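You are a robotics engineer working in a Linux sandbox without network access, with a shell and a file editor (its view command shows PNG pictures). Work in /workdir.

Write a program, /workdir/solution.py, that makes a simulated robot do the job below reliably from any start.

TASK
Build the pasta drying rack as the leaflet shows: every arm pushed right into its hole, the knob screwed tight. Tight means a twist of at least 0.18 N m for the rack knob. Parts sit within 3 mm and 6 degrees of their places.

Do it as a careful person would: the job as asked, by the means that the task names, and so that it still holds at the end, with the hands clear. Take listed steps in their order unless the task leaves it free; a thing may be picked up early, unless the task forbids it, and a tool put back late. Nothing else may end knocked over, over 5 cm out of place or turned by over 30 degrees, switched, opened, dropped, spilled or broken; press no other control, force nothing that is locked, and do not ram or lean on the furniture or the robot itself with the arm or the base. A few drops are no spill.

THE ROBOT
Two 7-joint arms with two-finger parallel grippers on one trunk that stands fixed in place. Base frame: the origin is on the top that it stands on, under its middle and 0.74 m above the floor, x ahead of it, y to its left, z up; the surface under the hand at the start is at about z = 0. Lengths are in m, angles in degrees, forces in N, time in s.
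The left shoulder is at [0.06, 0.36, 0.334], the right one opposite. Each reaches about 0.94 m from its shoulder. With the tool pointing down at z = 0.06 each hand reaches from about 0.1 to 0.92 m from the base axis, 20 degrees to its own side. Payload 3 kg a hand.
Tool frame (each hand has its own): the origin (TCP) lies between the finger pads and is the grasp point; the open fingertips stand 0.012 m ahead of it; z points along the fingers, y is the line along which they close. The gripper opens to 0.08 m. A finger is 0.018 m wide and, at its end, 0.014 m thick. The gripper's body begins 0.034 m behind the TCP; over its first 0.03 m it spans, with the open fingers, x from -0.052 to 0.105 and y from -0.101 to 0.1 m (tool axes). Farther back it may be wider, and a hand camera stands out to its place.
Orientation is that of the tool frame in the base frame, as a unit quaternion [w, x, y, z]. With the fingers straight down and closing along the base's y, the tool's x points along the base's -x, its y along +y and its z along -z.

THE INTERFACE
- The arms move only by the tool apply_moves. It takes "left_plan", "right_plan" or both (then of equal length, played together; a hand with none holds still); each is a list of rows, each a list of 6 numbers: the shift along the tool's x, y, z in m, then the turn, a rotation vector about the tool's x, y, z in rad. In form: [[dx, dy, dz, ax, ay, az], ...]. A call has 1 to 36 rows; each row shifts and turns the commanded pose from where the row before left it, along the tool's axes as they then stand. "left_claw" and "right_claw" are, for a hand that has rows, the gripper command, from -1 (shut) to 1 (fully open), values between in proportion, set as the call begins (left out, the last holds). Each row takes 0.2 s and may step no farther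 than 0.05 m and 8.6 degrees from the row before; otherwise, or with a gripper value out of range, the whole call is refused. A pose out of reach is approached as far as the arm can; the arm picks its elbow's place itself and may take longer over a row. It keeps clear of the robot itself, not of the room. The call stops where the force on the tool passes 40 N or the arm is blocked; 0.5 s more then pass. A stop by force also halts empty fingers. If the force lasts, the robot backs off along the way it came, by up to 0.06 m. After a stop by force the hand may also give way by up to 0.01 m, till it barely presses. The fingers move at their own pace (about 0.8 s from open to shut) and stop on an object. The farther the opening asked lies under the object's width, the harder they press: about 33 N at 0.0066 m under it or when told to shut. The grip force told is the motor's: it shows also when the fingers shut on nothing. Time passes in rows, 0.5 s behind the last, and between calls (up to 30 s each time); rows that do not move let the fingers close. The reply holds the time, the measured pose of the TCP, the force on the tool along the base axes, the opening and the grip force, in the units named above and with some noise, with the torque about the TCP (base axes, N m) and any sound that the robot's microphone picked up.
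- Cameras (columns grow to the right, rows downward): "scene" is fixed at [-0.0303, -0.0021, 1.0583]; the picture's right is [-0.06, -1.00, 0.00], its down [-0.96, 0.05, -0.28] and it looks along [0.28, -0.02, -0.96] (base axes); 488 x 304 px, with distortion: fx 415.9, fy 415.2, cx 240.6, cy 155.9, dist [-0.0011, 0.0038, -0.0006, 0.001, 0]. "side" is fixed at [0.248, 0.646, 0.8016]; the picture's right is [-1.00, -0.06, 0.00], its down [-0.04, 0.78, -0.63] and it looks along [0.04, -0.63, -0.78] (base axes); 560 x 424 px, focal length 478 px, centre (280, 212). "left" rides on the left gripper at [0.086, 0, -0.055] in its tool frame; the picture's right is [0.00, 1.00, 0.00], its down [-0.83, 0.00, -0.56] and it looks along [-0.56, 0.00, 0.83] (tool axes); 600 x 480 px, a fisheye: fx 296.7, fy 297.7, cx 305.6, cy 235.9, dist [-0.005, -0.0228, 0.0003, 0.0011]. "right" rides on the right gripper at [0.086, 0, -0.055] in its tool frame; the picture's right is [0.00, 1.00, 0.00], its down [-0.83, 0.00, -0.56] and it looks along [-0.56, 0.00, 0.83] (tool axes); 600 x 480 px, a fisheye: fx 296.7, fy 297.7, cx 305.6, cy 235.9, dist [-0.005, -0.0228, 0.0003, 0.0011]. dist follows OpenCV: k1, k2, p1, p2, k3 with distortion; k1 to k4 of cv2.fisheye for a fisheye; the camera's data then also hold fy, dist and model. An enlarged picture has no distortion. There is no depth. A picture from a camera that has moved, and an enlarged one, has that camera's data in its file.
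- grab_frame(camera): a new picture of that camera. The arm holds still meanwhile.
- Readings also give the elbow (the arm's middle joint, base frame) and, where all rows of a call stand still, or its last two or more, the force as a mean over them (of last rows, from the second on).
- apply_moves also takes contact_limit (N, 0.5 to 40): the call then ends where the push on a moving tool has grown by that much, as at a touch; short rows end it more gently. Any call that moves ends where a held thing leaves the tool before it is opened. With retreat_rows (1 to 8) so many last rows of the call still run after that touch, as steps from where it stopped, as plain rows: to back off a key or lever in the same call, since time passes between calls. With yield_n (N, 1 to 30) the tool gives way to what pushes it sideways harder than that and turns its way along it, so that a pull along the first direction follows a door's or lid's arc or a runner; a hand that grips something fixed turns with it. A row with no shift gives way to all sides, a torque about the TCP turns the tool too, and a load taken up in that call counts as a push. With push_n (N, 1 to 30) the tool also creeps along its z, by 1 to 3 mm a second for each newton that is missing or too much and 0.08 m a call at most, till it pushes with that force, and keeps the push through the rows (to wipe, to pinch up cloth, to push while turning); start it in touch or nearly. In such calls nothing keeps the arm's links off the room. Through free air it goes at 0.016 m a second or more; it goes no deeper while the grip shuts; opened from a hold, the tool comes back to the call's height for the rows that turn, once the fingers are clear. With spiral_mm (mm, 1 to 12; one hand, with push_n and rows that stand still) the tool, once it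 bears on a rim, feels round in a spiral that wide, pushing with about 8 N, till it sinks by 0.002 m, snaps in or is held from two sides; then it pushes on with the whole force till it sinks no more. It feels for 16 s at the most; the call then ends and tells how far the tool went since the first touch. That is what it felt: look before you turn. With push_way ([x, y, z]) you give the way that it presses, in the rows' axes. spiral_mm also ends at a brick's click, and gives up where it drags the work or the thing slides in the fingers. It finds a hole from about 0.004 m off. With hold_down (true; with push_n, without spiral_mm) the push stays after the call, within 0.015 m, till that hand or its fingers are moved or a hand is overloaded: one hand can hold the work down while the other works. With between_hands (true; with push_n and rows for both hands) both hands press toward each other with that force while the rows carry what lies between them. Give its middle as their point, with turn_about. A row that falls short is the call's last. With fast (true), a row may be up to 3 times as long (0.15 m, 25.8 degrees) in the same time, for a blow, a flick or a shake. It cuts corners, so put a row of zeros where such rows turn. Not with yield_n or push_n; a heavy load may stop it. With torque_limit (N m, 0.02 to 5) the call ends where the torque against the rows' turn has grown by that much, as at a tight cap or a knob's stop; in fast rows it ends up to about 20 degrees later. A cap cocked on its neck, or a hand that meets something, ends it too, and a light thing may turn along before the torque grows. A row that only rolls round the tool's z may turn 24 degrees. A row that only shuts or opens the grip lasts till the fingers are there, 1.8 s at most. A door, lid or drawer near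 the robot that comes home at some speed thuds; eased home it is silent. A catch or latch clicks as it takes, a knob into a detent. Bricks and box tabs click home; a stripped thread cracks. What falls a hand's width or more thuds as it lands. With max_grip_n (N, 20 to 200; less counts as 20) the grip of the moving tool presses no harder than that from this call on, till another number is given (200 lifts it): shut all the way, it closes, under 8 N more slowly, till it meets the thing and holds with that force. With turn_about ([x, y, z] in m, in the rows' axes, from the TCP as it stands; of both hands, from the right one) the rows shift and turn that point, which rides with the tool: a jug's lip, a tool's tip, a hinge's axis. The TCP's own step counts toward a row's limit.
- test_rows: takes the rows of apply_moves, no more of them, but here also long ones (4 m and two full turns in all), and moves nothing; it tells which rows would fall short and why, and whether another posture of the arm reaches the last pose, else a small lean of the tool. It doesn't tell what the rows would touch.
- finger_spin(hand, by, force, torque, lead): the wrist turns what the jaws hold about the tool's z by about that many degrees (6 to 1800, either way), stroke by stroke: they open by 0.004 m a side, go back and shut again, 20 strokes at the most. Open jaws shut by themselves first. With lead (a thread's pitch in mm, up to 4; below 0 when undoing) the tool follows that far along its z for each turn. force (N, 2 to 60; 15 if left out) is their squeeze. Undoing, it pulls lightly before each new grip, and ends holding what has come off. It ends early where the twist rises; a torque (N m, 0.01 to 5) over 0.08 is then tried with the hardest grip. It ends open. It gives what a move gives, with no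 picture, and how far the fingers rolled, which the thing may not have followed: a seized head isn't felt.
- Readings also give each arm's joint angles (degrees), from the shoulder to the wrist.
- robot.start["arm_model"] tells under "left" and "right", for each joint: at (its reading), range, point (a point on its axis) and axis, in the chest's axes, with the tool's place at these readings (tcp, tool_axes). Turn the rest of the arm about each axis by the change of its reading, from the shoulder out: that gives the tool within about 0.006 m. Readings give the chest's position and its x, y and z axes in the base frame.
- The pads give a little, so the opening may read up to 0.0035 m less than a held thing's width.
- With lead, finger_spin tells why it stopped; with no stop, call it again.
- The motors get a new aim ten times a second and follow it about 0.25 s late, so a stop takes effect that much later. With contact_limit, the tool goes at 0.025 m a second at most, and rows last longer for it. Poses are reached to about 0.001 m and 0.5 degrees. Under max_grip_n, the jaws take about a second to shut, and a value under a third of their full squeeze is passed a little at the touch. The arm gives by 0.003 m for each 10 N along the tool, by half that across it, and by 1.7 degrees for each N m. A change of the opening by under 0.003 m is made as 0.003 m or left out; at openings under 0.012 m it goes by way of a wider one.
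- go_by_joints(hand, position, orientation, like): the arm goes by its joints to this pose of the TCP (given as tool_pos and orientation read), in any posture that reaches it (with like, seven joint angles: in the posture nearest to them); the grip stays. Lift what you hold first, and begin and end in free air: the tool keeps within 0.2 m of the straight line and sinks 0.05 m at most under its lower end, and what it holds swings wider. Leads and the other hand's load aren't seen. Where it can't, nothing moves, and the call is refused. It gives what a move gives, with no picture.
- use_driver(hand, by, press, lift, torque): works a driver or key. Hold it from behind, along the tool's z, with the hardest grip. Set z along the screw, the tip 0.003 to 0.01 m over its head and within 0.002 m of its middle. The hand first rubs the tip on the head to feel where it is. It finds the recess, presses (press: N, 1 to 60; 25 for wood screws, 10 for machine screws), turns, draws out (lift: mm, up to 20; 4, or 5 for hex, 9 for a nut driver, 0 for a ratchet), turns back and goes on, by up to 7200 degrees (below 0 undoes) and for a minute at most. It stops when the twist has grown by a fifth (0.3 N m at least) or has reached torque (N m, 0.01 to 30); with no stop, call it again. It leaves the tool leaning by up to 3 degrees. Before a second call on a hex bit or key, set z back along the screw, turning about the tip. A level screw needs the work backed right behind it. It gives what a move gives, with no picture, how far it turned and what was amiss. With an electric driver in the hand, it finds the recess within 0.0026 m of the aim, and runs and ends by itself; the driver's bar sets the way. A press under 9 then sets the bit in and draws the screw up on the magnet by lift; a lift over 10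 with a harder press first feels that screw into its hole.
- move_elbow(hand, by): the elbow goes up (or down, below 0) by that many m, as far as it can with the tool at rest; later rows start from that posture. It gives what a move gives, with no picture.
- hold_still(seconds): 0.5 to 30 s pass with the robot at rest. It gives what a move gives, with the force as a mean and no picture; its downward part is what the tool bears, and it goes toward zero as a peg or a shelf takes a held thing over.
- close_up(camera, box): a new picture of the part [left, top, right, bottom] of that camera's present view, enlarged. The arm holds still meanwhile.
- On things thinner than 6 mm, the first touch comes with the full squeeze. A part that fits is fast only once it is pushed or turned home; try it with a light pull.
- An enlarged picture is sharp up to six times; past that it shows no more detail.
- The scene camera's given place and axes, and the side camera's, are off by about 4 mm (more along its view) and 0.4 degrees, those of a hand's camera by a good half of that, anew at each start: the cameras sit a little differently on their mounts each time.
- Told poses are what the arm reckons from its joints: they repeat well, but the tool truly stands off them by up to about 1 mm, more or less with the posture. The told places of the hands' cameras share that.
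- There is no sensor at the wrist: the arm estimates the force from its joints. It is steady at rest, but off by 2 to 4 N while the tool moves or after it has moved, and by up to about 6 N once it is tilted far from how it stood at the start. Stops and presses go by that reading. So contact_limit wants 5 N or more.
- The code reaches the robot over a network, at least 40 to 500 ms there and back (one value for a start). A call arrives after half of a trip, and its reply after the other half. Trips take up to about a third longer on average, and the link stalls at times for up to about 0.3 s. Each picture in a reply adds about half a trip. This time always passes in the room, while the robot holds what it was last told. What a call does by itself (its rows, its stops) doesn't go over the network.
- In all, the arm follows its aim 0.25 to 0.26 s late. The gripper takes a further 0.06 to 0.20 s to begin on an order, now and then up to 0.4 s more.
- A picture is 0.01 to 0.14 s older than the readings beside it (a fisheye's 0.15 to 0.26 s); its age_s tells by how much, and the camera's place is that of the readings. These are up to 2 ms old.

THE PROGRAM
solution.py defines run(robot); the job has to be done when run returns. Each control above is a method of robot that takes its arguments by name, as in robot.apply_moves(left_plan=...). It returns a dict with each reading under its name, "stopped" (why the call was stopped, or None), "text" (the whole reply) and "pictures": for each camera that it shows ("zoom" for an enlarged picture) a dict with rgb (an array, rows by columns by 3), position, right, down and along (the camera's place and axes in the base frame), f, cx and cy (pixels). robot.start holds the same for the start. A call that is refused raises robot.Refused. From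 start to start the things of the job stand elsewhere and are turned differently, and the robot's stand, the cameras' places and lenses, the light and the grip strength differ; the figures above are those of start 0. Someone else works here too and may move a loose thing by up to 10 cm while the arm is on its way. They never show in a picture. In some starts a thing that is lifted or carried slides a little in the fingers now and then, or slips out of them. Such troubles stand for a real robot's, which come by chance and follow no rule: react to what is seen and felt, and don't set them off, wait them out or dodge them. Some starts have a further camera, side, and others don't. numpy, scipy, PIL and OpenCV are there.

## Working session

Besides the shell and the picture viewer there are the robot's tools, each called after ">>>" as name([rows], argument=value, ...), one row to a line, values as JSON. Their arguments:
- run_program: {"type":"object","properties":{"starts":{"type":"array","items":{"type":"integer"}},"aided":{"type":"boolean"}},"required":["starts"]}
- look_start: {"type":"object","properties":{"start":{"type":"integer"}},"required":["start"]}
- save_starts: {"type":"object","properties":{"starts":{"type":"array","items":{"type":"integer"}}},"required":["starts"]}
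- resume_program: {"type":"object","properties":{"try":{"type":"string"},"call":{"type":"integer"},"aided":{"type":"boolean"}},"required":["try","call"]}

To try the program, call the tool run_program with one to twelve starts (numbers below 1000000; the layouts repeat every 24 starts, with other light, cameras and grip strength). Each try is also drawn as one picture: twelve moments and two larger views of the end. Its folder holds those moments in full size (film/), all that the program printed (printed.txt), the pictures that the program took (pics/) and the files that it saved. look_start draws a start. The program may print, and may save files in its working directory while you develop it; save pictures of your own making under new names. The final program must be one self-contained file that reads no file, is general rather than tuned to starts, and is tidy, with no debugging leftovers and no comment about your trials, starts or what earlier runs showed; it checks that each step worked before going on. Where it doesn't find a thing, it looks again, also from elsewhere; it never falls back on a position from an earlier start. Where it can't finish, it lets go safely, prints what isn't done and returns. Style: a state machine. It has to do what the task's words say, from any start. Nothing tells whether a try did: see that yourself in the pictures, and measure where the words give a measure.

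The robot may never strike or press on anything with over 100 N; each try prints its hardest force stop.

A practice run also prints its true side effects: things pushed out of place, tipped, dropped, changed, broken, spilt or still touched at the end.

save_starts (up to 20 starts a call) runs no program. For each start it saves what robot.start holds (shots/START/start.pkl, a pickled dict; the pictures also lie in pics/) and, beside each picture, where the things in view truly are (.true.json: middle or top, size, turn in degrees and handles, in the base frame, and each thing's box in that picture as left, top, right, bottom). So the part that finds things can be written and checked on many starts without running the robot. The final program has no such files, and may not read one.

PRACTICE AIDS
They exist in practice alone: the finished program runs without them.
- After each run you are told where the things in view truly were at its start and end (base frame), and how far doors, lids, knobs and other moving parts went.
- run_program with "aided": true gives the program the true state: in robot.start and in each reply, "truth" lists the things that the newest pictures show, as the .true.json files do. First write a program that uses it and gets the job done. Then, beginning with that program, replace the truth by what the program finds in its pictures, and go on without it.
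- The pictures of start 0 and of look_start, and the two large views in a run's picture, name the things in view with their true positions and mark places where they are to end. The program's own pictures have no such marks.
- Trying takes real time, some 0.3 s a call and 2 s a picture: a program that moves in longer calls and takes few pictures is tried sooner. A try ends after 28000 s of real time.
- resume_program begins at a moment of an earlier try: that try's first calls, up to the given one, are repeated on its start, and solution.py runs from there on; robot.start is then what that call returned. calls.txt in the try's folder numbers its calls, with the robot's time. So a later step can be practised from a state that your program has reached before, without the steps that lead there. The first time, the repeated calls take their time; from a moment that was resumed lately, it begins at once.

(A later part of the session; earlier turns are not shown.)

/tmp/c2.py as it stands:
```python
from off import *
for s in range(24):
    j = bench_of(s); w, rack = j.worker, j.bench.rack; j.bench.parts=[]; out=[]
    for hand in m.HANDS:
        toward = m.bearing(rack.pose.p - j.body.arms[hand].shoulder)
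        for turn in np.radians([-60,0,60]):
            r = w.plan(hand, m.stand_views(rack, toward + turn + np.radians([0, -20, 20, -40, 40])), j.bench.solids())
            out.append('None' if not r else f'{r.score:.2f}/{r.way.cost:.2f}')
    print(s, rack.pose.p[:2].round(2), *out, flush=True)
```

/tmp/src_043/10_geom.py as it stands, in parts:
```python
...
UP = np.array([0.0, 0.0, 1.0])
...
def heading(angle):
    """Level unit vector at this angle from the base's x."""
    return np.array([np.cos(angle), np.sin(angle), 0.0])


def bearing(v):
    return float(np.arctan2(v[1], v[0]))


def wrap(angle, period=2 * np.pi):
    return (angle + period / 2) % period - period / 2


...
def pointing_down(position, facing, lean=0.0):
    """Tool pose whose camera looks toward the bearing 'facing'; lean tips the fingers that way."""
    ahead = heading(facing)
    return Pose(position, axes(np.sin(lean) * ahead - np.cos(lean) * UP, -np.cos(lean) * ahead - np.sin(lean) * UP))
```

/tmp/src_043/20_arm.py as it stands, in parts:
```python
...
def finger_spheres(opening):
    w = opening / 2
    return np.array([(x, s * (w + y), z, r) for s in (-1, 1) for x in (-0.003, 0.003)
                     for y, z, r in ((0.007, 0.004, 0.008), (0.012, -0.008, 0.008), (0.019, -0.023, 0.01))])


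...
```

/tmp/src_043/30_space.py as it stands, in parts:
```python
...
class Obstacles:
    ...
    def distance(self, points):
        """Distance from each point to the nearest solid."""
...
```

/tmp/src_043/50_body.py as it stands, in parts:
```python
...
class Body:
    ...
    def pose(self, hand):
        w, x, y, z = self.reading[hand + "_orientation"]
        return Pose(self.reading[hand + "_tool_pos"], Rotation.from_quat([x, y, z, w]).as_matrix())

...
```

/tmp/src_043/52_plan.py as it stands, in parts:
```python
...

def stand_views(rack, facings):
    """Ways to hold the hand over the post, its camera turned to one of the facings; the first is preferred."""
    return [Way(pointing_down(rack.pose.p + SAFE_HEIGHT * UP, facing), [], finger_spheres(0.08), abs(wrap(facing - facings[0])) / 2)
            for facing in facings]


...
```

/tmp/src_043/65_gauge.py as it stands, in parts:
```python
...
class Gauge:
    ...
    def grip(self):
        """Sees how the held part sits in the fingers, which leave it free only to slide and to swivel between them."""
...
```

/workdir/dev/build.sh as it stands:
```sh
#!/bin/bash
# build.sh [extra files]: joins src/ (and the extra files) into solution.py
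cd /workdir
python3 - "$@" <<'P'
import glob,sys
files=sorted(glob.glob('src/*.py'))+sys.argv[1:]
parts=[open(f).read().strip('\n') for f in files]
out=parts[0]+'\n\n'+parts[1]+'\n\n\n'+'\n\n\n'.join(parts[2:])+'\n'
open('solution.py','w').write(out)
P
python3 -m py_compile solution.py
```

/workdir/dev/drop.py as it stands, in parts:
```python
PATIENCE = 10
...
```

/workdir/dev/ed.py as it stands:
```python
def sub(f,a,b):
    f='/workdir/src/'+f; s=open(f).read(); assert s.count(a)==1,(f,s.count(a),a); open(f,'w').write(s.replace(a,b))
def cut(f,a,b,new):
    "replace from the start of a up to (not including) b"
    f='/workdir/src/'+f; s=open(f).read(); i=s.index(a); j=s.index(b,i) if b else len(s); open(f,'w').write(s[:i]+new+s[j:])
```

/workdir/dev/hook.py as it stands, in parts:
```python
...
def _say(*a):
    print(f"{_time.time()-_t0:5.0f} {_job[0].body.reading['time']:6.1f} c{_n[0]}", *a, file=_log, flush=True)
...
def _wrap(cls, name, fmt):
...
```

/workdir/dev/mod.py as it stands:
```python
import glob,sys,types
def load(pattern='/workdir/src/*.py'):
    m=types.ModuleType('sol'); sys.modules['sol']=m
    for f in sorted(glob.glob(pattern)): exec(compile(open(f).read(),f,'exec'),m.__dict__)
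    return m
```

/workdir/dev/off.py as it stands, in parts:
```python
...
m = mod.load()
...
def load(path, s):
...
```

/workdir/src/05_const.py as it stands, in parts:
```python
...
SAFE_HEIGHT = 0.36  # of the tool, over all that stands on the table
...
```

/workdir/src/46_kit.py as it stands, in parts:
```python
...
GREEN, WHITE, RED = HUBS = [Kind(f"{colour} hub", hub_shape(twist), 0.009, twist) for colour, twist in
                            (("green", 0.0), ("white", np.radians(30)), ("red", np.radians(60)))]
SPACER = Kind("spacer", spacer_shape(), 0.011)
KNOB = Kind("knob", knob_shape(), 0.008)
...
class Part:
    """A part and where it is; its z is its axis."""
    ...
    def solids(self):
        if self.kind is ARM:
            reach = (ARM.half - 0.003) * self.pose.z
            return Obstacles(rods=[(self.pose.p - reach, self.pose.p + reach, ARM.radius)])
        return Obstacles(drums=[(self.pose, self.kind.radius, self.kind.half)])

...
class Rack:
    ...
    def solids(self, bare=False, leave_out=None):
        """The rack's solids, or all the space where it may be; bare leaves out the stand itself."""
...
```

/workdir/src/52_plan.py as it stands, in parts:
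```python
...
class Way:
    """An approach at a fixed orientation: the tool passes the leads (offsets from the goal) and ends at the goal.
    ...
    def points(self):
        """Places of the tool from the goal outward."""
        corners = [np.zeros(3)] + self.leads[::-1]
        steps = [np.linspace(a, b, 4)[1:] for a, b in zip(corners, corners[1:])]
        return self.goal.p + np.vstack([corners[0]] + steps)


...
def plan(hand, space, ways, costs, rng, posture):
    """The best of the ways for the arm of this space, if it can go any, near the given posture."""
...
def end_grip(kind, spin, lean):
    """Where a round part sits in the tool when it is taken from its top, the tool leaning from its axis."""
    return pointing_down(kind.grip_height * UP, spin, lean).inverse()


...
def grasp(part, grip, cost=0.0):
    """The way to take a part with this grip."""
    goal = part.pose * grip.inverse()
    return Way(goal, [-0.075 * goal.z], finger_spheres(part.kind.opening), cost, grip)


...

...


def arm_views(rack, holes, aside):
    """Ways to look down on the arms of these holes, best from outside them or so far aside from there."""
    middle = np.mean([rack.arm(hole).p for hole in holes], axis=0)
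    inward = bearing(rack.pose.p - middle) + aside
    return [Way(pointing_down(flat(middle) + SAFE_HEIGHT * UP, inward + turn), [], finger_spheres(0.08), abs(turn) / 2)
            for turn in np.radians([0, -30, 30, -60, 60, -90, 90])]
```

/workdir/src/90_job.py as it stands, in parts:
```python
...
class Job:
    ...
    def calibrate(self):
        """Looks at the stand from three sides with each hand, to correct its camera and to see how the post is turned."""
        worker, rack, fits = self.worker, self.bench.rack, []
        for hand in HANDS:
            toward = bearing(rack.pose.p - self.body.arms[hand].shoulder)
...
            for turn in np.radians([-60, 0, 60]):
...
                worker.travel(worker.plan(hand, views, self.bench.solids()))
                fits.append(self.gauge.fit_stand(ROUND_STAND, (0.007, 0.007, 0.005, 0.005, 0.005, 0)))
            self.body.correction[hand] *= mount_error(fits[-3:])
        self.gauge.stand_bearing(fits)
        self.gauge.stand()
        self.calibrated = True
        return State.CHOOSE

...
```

```bash
cd /workdir && ./py - <<'P'
from ed import *
cut('52_plan.py', 'def stand_views(rack, facings):', 'def arm_views(', '''def stand_views(rack, facings, shifts=np.zeros((1, 3))):
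    """Ways to hold the hand over the post or so far off it, its camera turned to one of the facings, best the first."""
    return [Way(pointing_down(rack.pose.p + SAFE_HEIGHT * UP + shift, facing), [], finger_spheres(0.08),
                abs(wrap(facing - facings[0])) / 2 + 5 * np.linalg.norm(shift)) for facing in facings for shift in shifts]


''')
sub('90_job.py', '''            for turn in np.radians([-60, 0, 60]):
                views = stand_views(rack, toward + turn + np.radians([0, -20, 20, -40, 40]))
''', '''            nearer = np.outer((0, -0.06, -0.12, -0.2), heading(toward))
            for turn in np.radians([-60, 0, 60]):
                views = stand_views(rack, toward + turn + np.radians([0, -20, 20, -40, 40]), nearer)
''')
P
sleep 200; cat /tmp/simA.txt /tmp/simB.txt | cut -c1-420 | wc -l
```

```text
20
```

```bash
cd /workdir && sleep 120; tail -n 5 /tmp/simA.txt | cut -c1-420; tail -n 5 /tmp/simB.txt | cut -c1-420; dev/build.sh; ./py /tmp/c2.py | sed -n '14,16p'; cat > /tmp/d2.py <<'P'
_DROPS = [KNOB, SPACER, RED]; _STOP = True; PATIENCE = 6
_fg = fallen_grasps; _ended = set()
def fallen_grasps(part):
    ways = _fg(part); ends = [w for w in ways if abs(w.grip.z[1]) > 0.7 and w.goal.z[2] > -0.9]
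    if ends and part.kind.name not in _ended:
        return ends
    return ways
def _mark(w, a, out):
    if abs(w.held.pose.z[1]) > 0.7: _ended.add(w.held.kind.name); _say('BY ENDS', w.held.kind.name)
_wrap(Worker, 'take', _mark)
P
dev/build.sh dev/hook.py dev/drop.py /tmp/d2.py
```

```text
7 OK 57s stand [ 0.243 -0.109]->[ 0.304 -0.097]; stage spa[,0.29,-0.26]l>[0.51 0.37]; stage red[0.11,0.05]l>[0.53 0.3 ]; stage kno[,0.22,-0.51]r>[ 0.5  -0.48] | low [(-0.0, 'take red[0.11,0.05]l'), (0.06, 'ins(2, 2)'), (0.19, 'take kno[,0.22,-0.51]r')]
8 OK 67s stand [ 0.268 -0.135]->[ 0.272 -0.092]; stage spa[,0.25,-0.29]l>[0.5  0.47]; stage spa[,0.19,-0.43]r>[ 0.45 -0.59]; stage kno[,0.2,,-0.54]r>[ 0.42 -0.64]; stage arm[0.34,0.12]l>[0.51 0.37] | low [(-0.71, 'take spa[,0.19,-0.43]r'), (0.14, 'ins(4, 2)'), (0.17, 'take arm[0.34,0.12]l')]
9 OK 56s stage spa[,0.29,-0.17]l>[0.5  0.47]; stage kno[,0.22,-0.44]r>[ 0.48 -0.52] | low [(0.18, 'take kno[,0.22,-0.44]r'), (0.22, 'take arm[,0.39,-0.27]l'), (0.23, 'take arm[0.39,0.18]l')]
10 OK 54s stage spa[,0.23,-0.17]l>[0.5  0.48]; stage kno[,0.25,-0.41]l>[0.51 0.41] | low [(0.05, 'take kno[,0.25,-0.41]l'), (0.26, 'take arm[,0.39,-0.43]r'), (0.28, 'take spa[,0.25,-0.33]l')]
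11 OK 54s stand [ 0.243 -0.101]->[ 0.288 -0.079]; stage spa[,0.22,-0.3,]l>[0.51 0.35]; stage kno[,0.25,-0.46]r>[ 0.46 -0.56] | low [(0.09, 'take kno[,0.25,-0.46]r'), (0.21, 'ins(0, 3)'), (0.27, 'ins(4, 2)')]
19 OK 53s stage kno[,0.23,-0.43]r>[ 0.48 -0.53] | low [(0.21, 'take kno[,0.23,-0.43]r'), (0.3, 'take spa[,0.25,-0.23]l'), (0.4, 'ins(0, 3)')]
20 OK 58s stand [ 0.312 -0.119]->[ 0.336 -0.108]; stage kno[,0.27,-0.53]r>[ 0.42 -0.64] | low [(-0.87, 'take spa[,0.26,-0.37]l'), (0.2, 'ins(2, 2)'), (0.21, 'take gre[0.13,0.03]r')]
21 OK 56s stand [ 0.312 -0.127]->[ 0.32  -0.097]; stage spa[,0.28,-0.26]l>[0.51 0.37]; stage kno[,0.22,-0.51]r>[ 0.45 -0.59] | low [(0.14, 'ins(2, 2)'), (0.22, 'take arm[,0.39,-0.36]l'), (0.23, 'take gre[0.13,0.03]r')]
22 OK 56s stand [ 0.224 -0.052]->[ 0.256 -0.04 ]; stage spa[,0.39,-0.16]l>[0.5  0.47]; stage red[0.05,0.14]r>[ 0.48 -0.52]; stage kno[,0.26,-0.42]r>[ 0.53 -0.36] | low [(0.01, 'ins(0, 3)'), (0.01, 'take kno[,0.26,-0.42]r'), (0.22, 'take red[0.05,0.14]r')]
23 OK 58s stand [ 0.235 -0.164]->[ 0.304 -0.092]; stage kno[,0.23,-0.52]r>[ 0.42 -0.64] | low [(-0.08, 'take spa[,0.25,-0.4,]r'), (0.24, 'ins(4, 2)'), (0.26, 'take arm[,0.39,-0.45]r')]
13 [ 0.22 -0.14] 0.93/0.00 0.93/0.00 0.92/0.00 0.92/0.00 0.92/0.00 0.92/0.00
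14 [ 0.25 -0.27] None None None 0.79/0.00 0.77/0.00 0.77/0.00
15 [ 0.25 -0.13] 0.93/0.00 0.93/0.00 0.92/0.00 0.94/0.00 0.96/0.00 0.95/0.00
```

```bash
cd /workdir && dev/build.sh && sed -i 's/np.radians(\[0, -20, 20, -40, 40\]))/np.radians([0, -20, 20, -40, 40]), np.outer((0, -0.06, -0.12, -0.2), m.heading(toward)))/; s/in range(24)/in (14,)/' /tmp/c2.py && ./py /tmp/c2.py; dev/build.sh dev/hook.py dev/drop.py /tmp/d2.py
```

```text
14 [ 0.25 -0.27] 0.63/0.30 0.46/0.47 0.32/0.60 0.79/0.00 0.77/0.00 0.77/0.00
```

>>> run_program(starts=[14,19], aided=true)

```text
start 14: the program ran to its end; ended at 193 s after 95 calls; force stops 0; side effects: none; picture: runs/044_start14/film.png
truly, at the start (base frame, m): pasta rack stand middle [0.246, -0.269, 0.141], turned -80.0 degrees; green rack hub middle [0.124, -0.077, 0.013], turned -40.0 degrees; rack arm middle [0.39, 0.14, 0.024], turned 0.0 degrees; rack arm middle [0.399, -0.427, 0.024], turned -2.0 degrees; rack arm middle [0.39, 0.1, 0.024], turned 0.0 degrees; rack arm middle [0.397, -0.467, 0.024], turned -2.0 degrees; rack spacer middle [0.276, -0.515, 0.019], turned 179.0 degrees; white rack hub middle [0.248, 0.13, 0.021], turned -60.0 degrees; rack arm middle [0.39, 0.06, 0.024], turned 0.0 degrees; rack arm middle [0.396, -0.507, 0.024], turned -2.0 degrees; rack arm middle [0.39, 0.02, 0.024], turned 0.0 degrees; rack arm middle [0.394, -0.547, 0.024], turned -2.0 degrees; rack spacer middle [0.227, -0.516, 0.019], turned 26.0 degrees; red rack hub middle [0.113, 0.105, 0.013], turned -137.0 degrees; rack arm middle [0.39, -0.02, 0.024], turned 0.0 degrees; rack arm middle [0.393, -0.587, 0.024], turned -2.0 degrees
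truly, at the end (base frame, m): pasta rack stand middle [0.246, -0.269, 0.141], turned -80.0 degrees; green rack hub middle [0.124, -0.077, 0.013], turned -40.0 degrees; rack arm middle [0.39, 0.14, 0.024], turned 0.0 degrees; rack arm middle [0.399, -0.427, 0.024], turned -2.0 degrees; rack arm middle [0.39, 0.1, 0.024], turned 0.0 degrees; rack arm middle [0.397, -0.467, 0.024], turned -2.0 degrees; rack spacer middle [0.276, -0.515, 0.019], turned 179.0 degrees; white rack hub middle [0.248, 0.13, 0.021], turned -60.0 degrees; rack arm middle [0.39, 0.06, 0.024], turned 0.0 degrees; rack arm middle [0.396, -0.507, 0.024], turned -2.0 degrees; rack arm middle [0.39, 0.02, 0.024], turned 0.0 degrees; rack arm middle [0.394, -0.547, 0.024], turned -2.0 degrees; rack spacer middle [0.227, -0.516, 0.019], turned 26.0 degrees; red rack hub middle [0.113, 0.105, 0.013], turned -137.0 degrees; rack arm middle [0.39, -0.02, 0.024], turned 0.0 degrees; rack arm middle [0.393, -0.587, 0.024], turned -2.0 degrees
Not done: 1 x green hub not fitted; 2 x spacer not fitted; 1 x white hub not fitted; 1 x red hub not fitted; 1 x knob not fitted; 12 x arm not fitted; the knob is not tight (out of reach).

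start 19: the program ran to its end; ended at 1260 s after 525 calls; force stops 0; side effects: none; picture: runs/044_start19/film.png
truly, at the start (base frame, m): pasta rack stand middle [0.29, -0.016, 0.141], turned -179.0 degrees; green rack hub middle [0.146, 0.134, 0.013], turned 118.0 degrees; rack arm middle [0.39, 0.34, 0.024], turned 0.0 degrees; rack arm middle [0.396, -0.234, 0.024], turned 2.0 degrees; rack arm middle [0.39, 0.3, 0.024], turned 0.0 degrees; rack arm middle [0.397, -0.273, 0.024], turned 2.0 degrees; rack spacer middle [0.251, -0.23, 0.019], turned -111.0 degrees; white rack hub middle [0.248, 0.33, 0.021], turned -60.0 degrees; rack arm middle [0.39, 0.26, 0.024], turned 0.0 degrees; rack arm middle [0.398, -0.313, 0.024], turned 2.0 degrees; rack arm middle [0.39, 0.22, 0.024], turned 0.0 degrees; rack arm middle [0.4, -0.353, 0.024], turned 2.0 degrees; rack spacer middle [0.361, -0.192, 0.016], turned 17.0 degrees; red rack hub middle [0.248, 0.24, 0.021], turned -30.0 degrees; rack arm middle [0.39, 0.18, 0.024], turned 0.0 degrees; rack arm middle [0.401, -0.393, 0.024], turned 2.0 degrees
truly, at the end (base frame, m): pasta rack stand middle [0.29, -0.016, 0.141], turned -179.0 degrees; green rack hub middle [0.146, 0.134, 0.013], turned 118.0 degrees; rack arm middle [0.39, 0.34, 0.024], turned 0.0 degrees; rack arm middle [0.396, -0.234, 0.024], turned 2.0 degrees; rack arm middle [0.39, 0.3, 0.024], turned 0.0 degrees; rack arm middle [0.397, -0.273, 0.024], turned 2.0 degrees; rack spacer middle [0.251, -0.23, 0.019], turned -111.0 degrees; white rack hub middle [0.248, 0.33, 0.021], turned -60.0 degrees; rack arm middle [0.39, 0.26, 0.024], turned 0.0 degrees; rack arm middle [0.398, -0.313, 0.024], turned 2.0 degrees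; rack arm middle [0.39, 0.22, 0.024], turned 0.0 degrees; rack arm middle [0.4, -0.353, 0.024], turned 2.0 degrees; rack spacer middle [0.528, -0.527, 0.011], turned -75.0 degrees; red rack hub middle [0.596, 0.338, 0.013], turned 30.0 degrees; rack arm middle [0.39, 0.18, 0.024], turned 0.0 degrees; rack arm middle [0.401, -0.393, 0.024], turned 2.0 degrees
Not done: 1 x green hub not fitted; 2 x spacer not fitted; 1 x white hub not fitted; 1 x red hub not fitted; 1 x knob not fitted; 12 x arm not fitted; the knob is not tight (no spacer is to be found).
```

```bash
cd /workdir; cut -c1-200 runs/044_start14/log.txt | grep -v "  fit" | head -60
```

```text
   16    7.4 c6 SURVEY -> FIND_STAND 0.740 -0.885 0.425 [ 0.52  -0.214  0.   ]
   22    7.4 c9 FIND_STAND -> CHOOSE 
   22    7.4 c9 CHOOSE -> CALIBRATE 
   38   20.8 c14   at left 0.64 [228.3, -213.8, 359.6] dq 4.0
   46   24.6 c18   at left 0.50 [228.3, -212.9, 359.9] dq 2.0
   58   30.5 c23   at left 0.36 [210.7, -155.9, 359.7] dq 1.0
   74   38.6 c29   at right 0.79 [245.8, -270.9, 360.1] dq 3.0
   85   43.8 c34   at right 0.76 [245.7, -270.7, 359.4] dq 1.0
   98   50.0 c39   at right 0.77 [245.4, -270.9, 360.1] dq 3.0
  108   50.0 c43 CALIBRATE -> CHOOSE {'left': ([-0.2, -3.6, -1.7], [-0.03, -0.19, -0.18]), 'right': ([1.0, 3.1, 0.2], [0.11, 0.03, -0.03])} yaw 9.3
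  108   50.0 c43 CHOOSE -> SEARCH 
  115   56.6 c45   at right 0.95 [325.1, -320.1, 389.8] dq 2.0
  126   62.3 c48   at right 0.83 [289.9, -114.8, 389.9] dq 2.0
  137   68.0 c51   at right 0.94 [135.4, -129.6, 389.5] dq 0.0
  150   73.6 c54   at right -0.15 [219.7, -234.4, 389.9] dq 2.0
  167   82.0 c58   at right 0.80 [150.1, -545.1, 389.9] dq 0.0
  177   87.7 c61   at right 0.89 [340.2, -544.7, 389.9] dq 0.0
  189   94.2 c64   at right 0.91 [444.4, -319.6, 390.6] dq 0.0
  202  101.6 c67   at right 0.95 [444.7, -128.8, 390.2] dq 0.0
  214  107.2 c70   at right 0.90 [240.1, 25.0, 389.8] dq 0.0
  229  114.7 c73   at right 0.68 [135.0, 60.5, 390.1] dq 3.0
  242  121.7 c76   at right 0.91 [480.0, -25.1, 389.9] dq 1.0
  252  127.2 c79   at right 0.78 [325.3, 179.8, 390.2] dq 11.0
  264  133.2 c82   at right 0.53 [135.3, 179.7, 390.0] dq 2.0
  285  145.1 c86   at right 0.82 [444.6, 179.6, 389.9] dq 0.0
  300  152.4 c89   at right 0.93 [480.4, -494.7, 389.9] dq 0.0
  311  159.4 c92   at right 0.94 [339.7, -735.1, 390.2] dq 4.0
  314  159.4 c93 SEARCH -> CHOOSE arm(0.391,-0.060,24,q1.37) spa(0.227,-0.516,17,q1.30) spa(0.276,-0.515,19,q1.29) kno(0.237,-0.629,22,q1.21) arm(0.395,-0.548,24,q1.23) arm(0.391,-0.020,23,q1.36) arm(
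  314  159.4 c93 CHOOSE -> MOVE_STAND 
  325  159.4 c93 SETBACK move_stand out of reach
  325  159.4 c93 RECOVER -> CHOOSE 
  325  159.4 c93 CHOOSE -> MOVE_STAND 
  337  159.4 c93 SETBACK move_stand out of reach
  337  159.4 c93 RECOVER -> CHOOSE 
  337  159.4 c93 CHOOSE -> MOVE_STAND 
  346  159.4 c93 SETBACK move_stand out of reach
  346  159.4 c93 RECOVER -> CHOOSE 
  346  159.4 c93 CHOOSE -> MOVE_STAND 
  354  159.4 c93 SETBACK move_stand out of reach
  354  159.4 c93 RECOVER -> CHOOSE 
  354  159.4 c93 CHOOSE -> MOVE_STAND 
  363  159.4 c93 SETBACK move_stand out of reach
  363  159.4 c93 RECOVER -> CHOOSE 
  363  159.4 c93 CHOOSE -> MOVE_STAND 
  372  159.4 c93 SETBACK move_stand out of reach
  372  159.4 c93 RECOVER -> CHOOSE 
  372  159.4 c93 CHOOSE -> MOVE_STAND 
  381  159.4 c93 SETBACK move_stand out of reach
  381  159.4 c93 RECOVER -> FINISH 
  423  193.2 c95 FINISH -> END 
```

```bash
cd /workdir && cut -c1-190 runs/044_start19/log.txt | grep -v "  fit\|  at \|RECOVER ->\|feel left\|CHOOSE -> SEARCH\|STOP apply" | sed 's/SEARCH -> CHOOSE.*/SEARCH ok/' | tail -n +8 | head -120
```

```text
  236  119.7 c69 CHOOSE -> PICK knob [231.5, -429.8, 21.1] right SET_DOWN None score 0.19 q[-14.0, -1.0, -10.0, 163.0, 2.0, 52.0, 4.0]
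  267  141.0 c75   shut 0.0326
  274  143.2 c77 PICK -> SET_DOWN 
  304  155.6 c82 DROP knob 40 [431.8, -76.5, 75.6]
  307  157.0 c83 CHOOSE -> INSPECT 
  331  167.4 c91 INSPECT -> CHOOSE 
  349  175.2 c95   close knob ([424.0, -87.6, 15.4], 76, [])
  349  175.2 c95 SEARCH ok
  349  175.2 c95 CHOOSE -> PICK knob [424.0, -87.6, 15.4] right SET_DOWN None score -2.02 q[12.0, 22.0, 9.0, 131.0, 39.0, 52.0, 10.0]
  377  198.8 c105   shut 0.0286
  387  201.2 c107 PICK -> SET_DOWN 
  406  208.8 c110 DROP spacer 40 [144.4, -141.1, 75.3]
  410  210.4 c111 CHOOSE -> INSPECT 
  435  220.4 c119 INSPECT -> CHOOSE 
  464  230.4 c124   close spacer ([129.0, -141.1, 19.0], 90, [('rack spacer', 90)])
  464  230.4 c124 SEARCH ok
  464  230.4 c124 CHOOSE -> PICK spacer [129.0, -141.1, 19.0] right SET_DOWN None score -2.04 q[39.0, 8.0, 38.0, 155.0, -15.0, 54.0, 0.0]
  499  258.2 c133   shut 0.0554
  508  260.6 c135 PICK -> SET_DOWN 
  536  272.3 c139 DROP red hub 40 [559.5, 275.3, 75.7]
  557  277.5 c144   close red hub ([595.8, 337.9, 13.7], 179, [('red rack hub', 180)])
  557  277.5 c144 SEARCH ok
  558  277.5 c144 CHOOSE -> PICK spacer [129.0, -141.1, 19.0] right SET_DOWN None score -2.04 q[39.0, 8.0, 38.0, 155.0, -15.0, 54.0, 0.0]
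  589  301.2 c153   shut 0.0218
  589  301.2 c153 BY ENDS spacer
  601  303.4 c155 PICK -> SET_DOWN 
  622  309.3 c157 REFUSED go_by_joints it found no way there; nothing moved
  689  328.3 c167 SET_DOWN -> CHOOSE 
  709  332.5 c171   close spacer ([482.1, -527.6, 16.5], 90, [('rack spacer', 90)])
  709  332.5 c171 SEARCH ok
  710  332.5 c171 CHOOSE -> PICK spacer [482.1, -527.6, 16.5] right SET_DOWN None score -0.15 q[-4.0, 12.0, -18.0, 149.0, 70.0, 21.0, -118.0]
  735  350.7 c178   shut 0.0282
  744  352.9 c180 PICK -> SET_DOWN 
  790  370.6 c189 SET_DOWN -> CHOOSE 
  818  378.1 c195   close spacer None
  834  385.8 c199   close spacer None
  855  394.1 c203   close spacer None
  875  403.3 c207   close spacer None
  929  428.4 c217   close spacer None
  948  438.1 c221   close spacer None
  977  456.3 c229   close spacer None
 1173  574.8 c270 SETBACK search no spacer is to be found
 1398  685.5 c308   close spacer None
 1549  757.7 c336   close spacer None
 1569  765.5 c340   close spacer None
 1625  792.0 c351   close spacer None
 1625  792.0 c351 SETBACK search no spacer is to be found
 1807  896.4 c386   close spacer None
 1859  924.2 c397   close spacer None
 1881  935.6 c402   close spacer None
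 2034 1023.9 c436   close spacer None
 2034 1023.9 c436 SETBACK search no spacer is to be found
 2200 1114.2 c469   close spacer None
 2430 1249.7 c522   close spacer None
 2430 1249.7 c522 SETBACK search no spacer is to be found
 2440 1259.8 c524 FINISH -> END 
```

```bash
cd /workdir && awk '$1>=735 && $1<=980' runs/044_start19/log.txt | cut -c1-220; ls runs/044_start19/f019* runs/044_start19/f020*; cat dev/show.py
```

```text
  735  350.7 c178   shut 0.0282
  744  352.9 c180   fit grip q0.56 s0.91 p[458.5, -541.7, 85.1] d[0.7, -0.4, 0.9] [-0.0, -0.1, -0.1] yaw-59.7 true ck spacer [-0.5, -1.7, 0.1] yaw -58.0 tilt 90
  744  352.9 c180   fit grip q0.56 s0.91 p[458.4, -541.8, 85.1] d[0.8, -0.4, 0.8] [-0.0, -0.1, -0.1] yaw-59.7 true ck spacer [-0.6, -1.8, 0.1] yaw -58.0 tilt 90
  744  352.9 c180 PICK -> SET_DOWN 
  775  363.9 c185   at right -0.81 [527.3, -470.2, 75.6] dq 2.0
  786  365.1 c187 STOP apply_moves stopped in row 9 (right hand): the force on the tool changed by as much as was asked
  786  367.6 c187   feel left 11.7 F [3.2, 0.0, -0.2] off [8.9, 0.0, -7.6]
  790  370.6 c189 SET_DOWN -> CHOOSE 
  790  370.6 c189 CHOOSE -> SEARCH 
  805  378.1 c193   at right 0.91 [492.6, -489.2, 369.6] dq 1.0
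  818  378.1 c195   fit close_look q0.63 s1.00 p[528.6, -526.6, 12.6] d[0.4, 0.3, -1.6] [2.0, -1.1, 0.0] yaw-0.0 true ck spacer [0.6, 0.4, 1.6] yaw -75.0 tilt 180
  818  378.1 c195   fit close_look q0.64 s1.00 p[528.6, -526.7, 12.1] d[0.4, -0.3, 2.2] [1.9, 0.9, -0.0] yaw-0.0 true ck spacer [0.6, 0.3, 1.1] yaw -75.0 tilt 180
  818  378.1 c195   close spacer None
  823  385.8 c197   at right 0.96 [444.7, -499.5, 390.6] dq 2.0
  834  385.8 c199   fit close_look q0.59 s1.00 p[528.1, -527.2, 14.4] d[-0.3, -0.2, -1.4] [-0.6, 2.4, -0.0] yaw0.0 true ck spacer [0.1, -0.2, 3.4] yaw -75.0 tilt 180
  834  385.8 c199   fit close_look q0.59 s1.00 p[528.1, -527.2, 14.4] d[-0.3, 0.2, 1.4] [-0.6, -2.4, 0.0] yaw0.0 true ck spacer [0.1, -0.2, 3.4] yaw -75.0 tilt 180
  834  385.8 c199   close spacer None
  840  394.1 c201   at right 0.87 [444.5, -309.6, 390.8] dq 1.0
  855  394.1 c203   fit close_look q0.67 s1.00 p[528.1, -524.9, 16.4] d[0.3, 0.2, 0.3] [-1.3, -0.6, -0.0] yaw0.0 true ck spacer [0.1, 2.1, 5.4] yaw -75.0 tilt 180
  855  394.1 c203   fit close_look q0.66 s1.00 p[528.1, -524.9, 16.4] d[0.2, -0.2, -0.3] [-1.3, 0.6, 0.0] yaw0.0 true ck spacer [0.1, 2.1, 5.4] yaw -75.0 tilt 180
  855  394.1 c203   close spacer None
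  860  403.3 c205   at right 0.91 [325.5, -499.5, 390.1] dq 1.0
  875  403.3 c207   fit close_look q0.61 s1.00 p[525.1, -527.6, 17.2] d[-0.7, 0.3, 1.6] [2.7, 0.3, -0.0] yaw-0.0 true ck spacer [-2.9, -0.6, 6.2] yaw -75.0 tilt 180
  875  403.3 c207   fit close_look q0.61 s1.00 p[525.0, -527.6, 17.3] d[-0.8, -0.3, -1.7] [2.7, -0.2, 0.0] yaw-0.0 true ck spacer [-3.0, -0.6, 6.3] yaw -75.0 tilt 180
  875  403.3 c207   close spacer None
  882  412.1 c209   at right 0.94 [325.2, -309.7, 390.3] dq 1.0
  902  420.9 c212   at right 0.96 [480.3, -105.5, 390.0] dq 2.0
  916  428.4 c215   at right 0.96 [255.5, -120.1, 390.3] dq 0.0
  929  428.4 c217   fit close_look q0.59 s0.74 p[309.4, 78.9, 18.4] d[0.0, -0.1, 0.3] [-0.2, -0.0, -0.0] yaw-1.1 true rack arm [-80.6, -101.1, -5.6] yaw 0.0 tilt 0
  929  428.4 c217   fit close_look q0.59 s0.74 p[309.4, 78.9, 18.4] d[0.0, 0.1, -0.3] [-0.2, -0.0, 0.0] yaw-1.0 true rack arm [-80.6, -101.1, -5.6] yaw 0.0 tilt 0
  929  428.4 c217   close spacer None
  936  438.1 c219   at right -0.24 [270.4, -345.5, 389.9] dq 2.0
  948  438.1 c221   fit close_look q0.46 s0.86 p[285.3, -481.1, 20.1] d[0.0, 0.1, 1.5] [-1.1, 0.2, -0.0] yaw1.8 true rack arm [-115.7, -88.1, -3.9] yaw 2.0 tilt 0
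  948  438.1 c221   fit close_look q0.46 s0.86 p[285.4, -481.1, 20.1] d[0.0, -0.1, -1.5] [-1.1, -0.2, 0.0] yaw1.8 true rack arm [-115.6, -88.1, -3.9] yaw 2.0 tilt 0
  948  438.1 c221   close spacer None
  953  447.0 c223   at right 0.66 [149.9, -534.2, 390.6] dq 0.0
  967  456.3 c227   at right 0.90 [136.3, -119.8, 390.2] dq 0.0
  977  456.3 c229   fit close_look q0.44 s1.00 p[78.7, -12.8, 17.7] d[0.6, -0.4, 0.2] [0.1, 0.5, 0.0] yaw179.9 true  rack hub [-67.3, -146.8, 4.7] yaw 118.0 tilt 0
  977  456.3 c229   fit close_look q0.44 s1.00 p[78.8, -12.9, 17.8] d[0.5, 0.4, -0.2] [-0.0, -0.3, 0.0] yaw179.9 true  rack hub [-67.2, -146.9, 4.8] yaw 118.0 tilt 0
  977  456.3 c229   close spacer None
runs/044_start19/f0195_close_look.jpg
runs/044_start19/f0199_close_look.jpg
runs/044_start19/f0203_close_look.jpg
runs/044_start19/f0207_close_look.jpg
from fitvis import *
import sys,glob
d=sys.argv[1]; size=int(sys.argv[2]); ims=[];L=[]
for a in sys.argv[3:]:
    for f in sorted(glob.glob(f'/workdir/runs/{d}/{a}')):
        im=cv2.imread(f)[...,::-1]
        parts=[im[:,k:k+600] for k in range(0,im.shape[1],600)] if f.endswith('jpg') and '/f0' in f or '/f1' in f else [im]
        ims+=parts; L+=[f.split('/')[-1][:22]]*len(parts)
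sheet(ims,min(len(ims),max(1,1500//size)),size=size,labels=L)
```

```bash
cd /workdir && dev/build.sh && ./py dev/show.py 044_start19 420 'f0195*' 'f0199*' 'f0203*' 'f0207*' 'f0217*' 'f0221*'
```

```text
(no output)
```

View /workdir/dev/v.png

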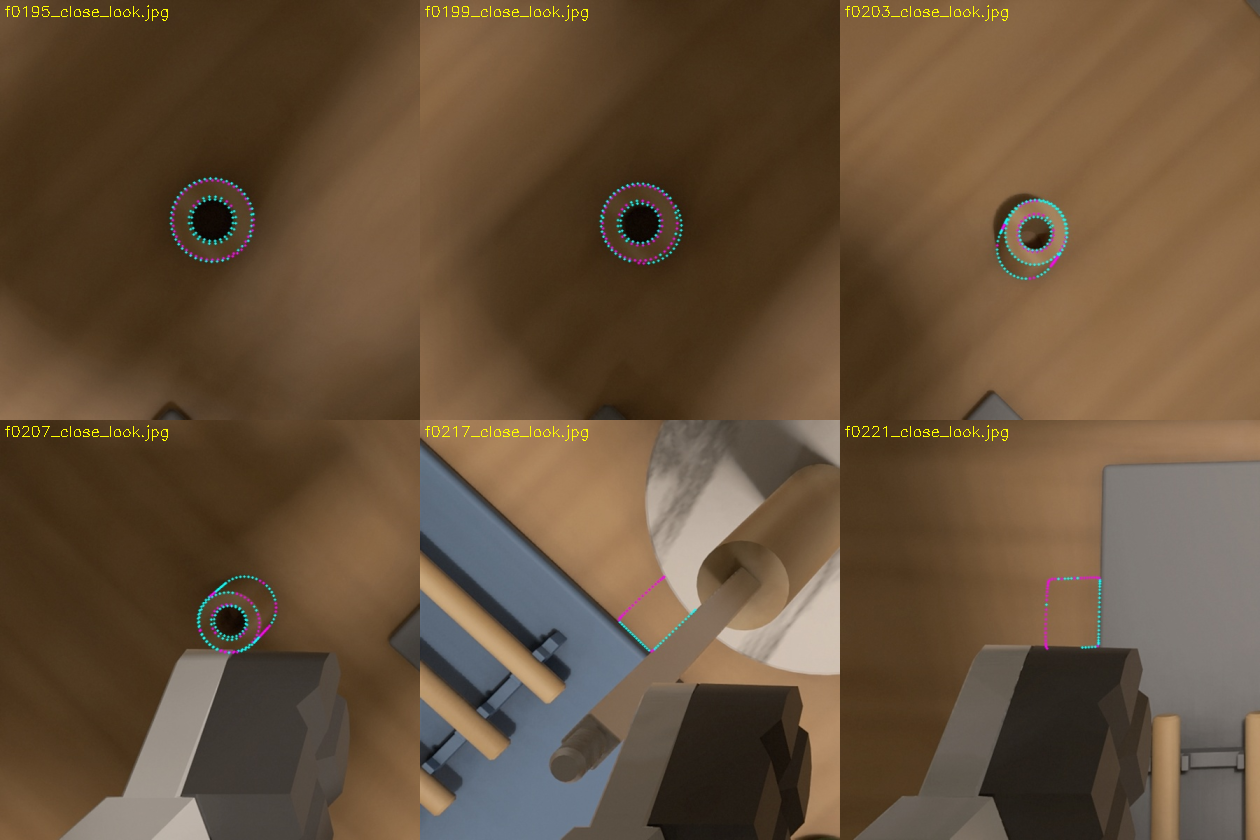

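```bash
cd /workdir && for r in runs/042* runs/043* runs/044*; do grep -h "fit close_look" $r/log.txt | awk -v r=${r#runs/} '{k=$3; q=substr($6,2); if (q>b[k]) {b[k]=q; s[k]=$7; p[k]=$8 $9 $10}} END {for (k in b) print r, k, b[k], s[k], p[k]}' | sort -t c -k2 -n; done | awk '{printf "%s %s %s %s %s | ", substr($1,3), $2,$3,$4,$5; if (NR%3==0) print ""}'
```

```text
3_start48 c359 1.00 s1.00 p[228.6,312.2,20.8] | 3_start53 c552 0.94 s1.00 p[390.2,298.5,24.8] | 3_start54 c325 0.85 s1.00 p[385.7,-311.2,6.8] | 
3_start54 c474 0.88 s1.00 p[396.4,-380.7,21.0] | 3_start54 c590 0.73 s1.00 p[537.4,69.1,16.8] | 3_start54 c594 0.90 s1.00 p[537.6,69.0,17.0] | 
3_start54 c598 0.86 s1.00 p[537.7,68.8,17.2] | 3_start54 c605 0.71 s1.00 p[538.0,69.2,16.3] | 3_start75 c210 0.91 s1.00 p[354.2,-145.5,33.0] | 
3_start75 c303 0.91 s1.00 p[313.7,-36.4,18.8] | 3_start75 c742 0.84 s1.00 p[313.0,-36.3,13.3] | 3_start75 c749 0.77 s1.00 p[313.2,-34.2,13.9] | 
4_start19 c95 0.82 s1.00 p[424.0,-87.6,15.4] | 4_start19 c124 0.96 s1.00 p[129.0,-141.1,19.0] | 4_start19 c144 0.96 s1.00 p[595.8,337.9,13.7] | 
4_start19 c171 0.94 s1.00 p[482.1,-527.5,16.5] | 4_start19 c195 0.64 s1.00 p[528.6,-526.7,12.1] | 4_start19 c199 0.59 s1.00 p[528.1,-527.2,14.4] | 
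4_start19 c203 0.67 s1.00 p[528.1,-524.9,16.4] | 4_start19 c207 0.61 s1.00 p[525.1,-527.6,17.2] | 4_start19 c217 0.59 s0.74 p[309.4,78.9,18.4] | 
4_start19 c221 0.46 s0.86 p[285.3,-481.1,20.1] | 4_start19 c229 0.44 s1.00 p[78.7,-12.8,17.7] | 4_start19 c308 0.67 s1.00 p[527.0,-525.8,14.9] | 
4_start19 c336 0.46 s1.00 p[303.0,704.8,18.1] | 4_start19 c340 0.36 s1.00 p[296.8,703.8,20.0] | 4_start19 c351 0.64 s1.00 p[528.2,-527.4,14.5] | 
4_start19 c386 0.66 s1.00 p[528.0,-525.9,14.6] | 4_start19 c397 0.47 s1.00 p[78.8,18.5,19.1] | 4_start19 c402 0.50 s1.00 p[282.1,573.1,20.5] | 
4_start19 c436 0.55 s1.00 p[528.2,-528.0,13.3] | 4_start19 c469 0.67 s1.00 p[526.9,-525.9,14.0] | 4_start19 c522 0.57 s1.00 p[527.5,-525.2,16.7] | 
```

```bash
cd /workdir && cat > /tmp/m14.py <<'P'
from off import *
j = load('/workdir/runs/044_start14/k0093_MOVE_STAND.pkl', 14); w=j.worker; rack=j.bench.rack
print(rack.pose.p, np.degrees(m.bearing(rack.pose.x)), w.hand)
for hand in m.HANDS:
  for spin in np.arange(4)*np.pi/2:
    out=[]
    for lean in np.radians([0,-20,20,-35]):
      way=m.grasp(m.Part(m.POST, rack.pose), m.end_grip(m.POST, spin, lean))
      r=w.plan(hand,[way],j.bench.solids(bare=True)); out.append(r and round(float(r.score),2))
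    print(hand,round(np.degrees(spin)),out)
import inspect
way=m.grasp(m.Part(m.POST, rack.pose), m.end_grip(m.POST, 0, 0)); print(way.goal.p, way.points())
arm=j.body.arms['right']
for spin in np.arange(4)*np.pi/2:
    way=m.grasp(m.Part(m.POST, rack.pose), m.end_grip(m.POST, spin, 0))
    c=way.goal(arm.hand[:,:3]); print((arm.foot.distance(c)-arm.hand[:,3]).min(), (j.bench.solids(bare=True).distance(c)-arm.hand[:,3]).min())
P
./py /tmp/m14.py; grep -h "MOVE_STAND" -B4 runs/0[34]*_start14/log.txt runs/0[34]*_start38/log.txt | grep " at " | head
```

```text
[ 0.24682875 -0.26937654 -0.00040945] 9.308058173383255 right
left 0 [None, None, None, 0.82]
left 90 [None, None, None, None]
left 180 [None, None, 0.91, None]
left 270 [None, None, None, None]
right 0 [None, 0.68, None, 0.88]
right 90 [None, -0.2, None, 0.6]
right 180 [None, None, 0.63, None]
right 270 [None, None, -1.0, None]
[ 0.24682875 -0.26937654  0.26159055] [[ 0.24682875 -0.26937654  0.26159055]
 [ 0.24682875 -0.26937654  0.28659055]
 [ 0.24682875 -0.26937654  0.31159055]
 [ 0.24682875 -0.26937654  0.33659055]]
0.03257813550434376 0.2759493733207802
0.0384278357381769 0.28786794170898206
0.08062816719906551 0.2759493733207802
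0.0384278357381769 0.2783396419500012
  176  105.1 c68   at right 0.92 [480.1, -404.9, 389.8] dq 0.0
  187  110.4 c71   at right 0.93 [479.9, -215.0, 389.8] dq 0.0
  198  115.7 c74   at right 0.95 [340.9, 25.1, 389.3] dq 3.0
  285  145.1 c86   at right 0.82 [444.6, 179.6, 389.9] dq 0.0
  300  152.4 c89   at right 0.93 [480.4, -494.7, 389.9] dq 0.0
  311  159.4 c92   at right 0.94 [339.7, -735.1, 390.2] dq 4.0
  239  118.8 c72   at right 0.90 [480.2, -405.1, 390.9] dq 0.0
  257  125.5 c75   at right 0.92 [479.8, -215.2, 389.9] dq 1.0
  272  133.4 c78   at right 0.85 [290.2, 75.0, 390.5] dq 9.0
```

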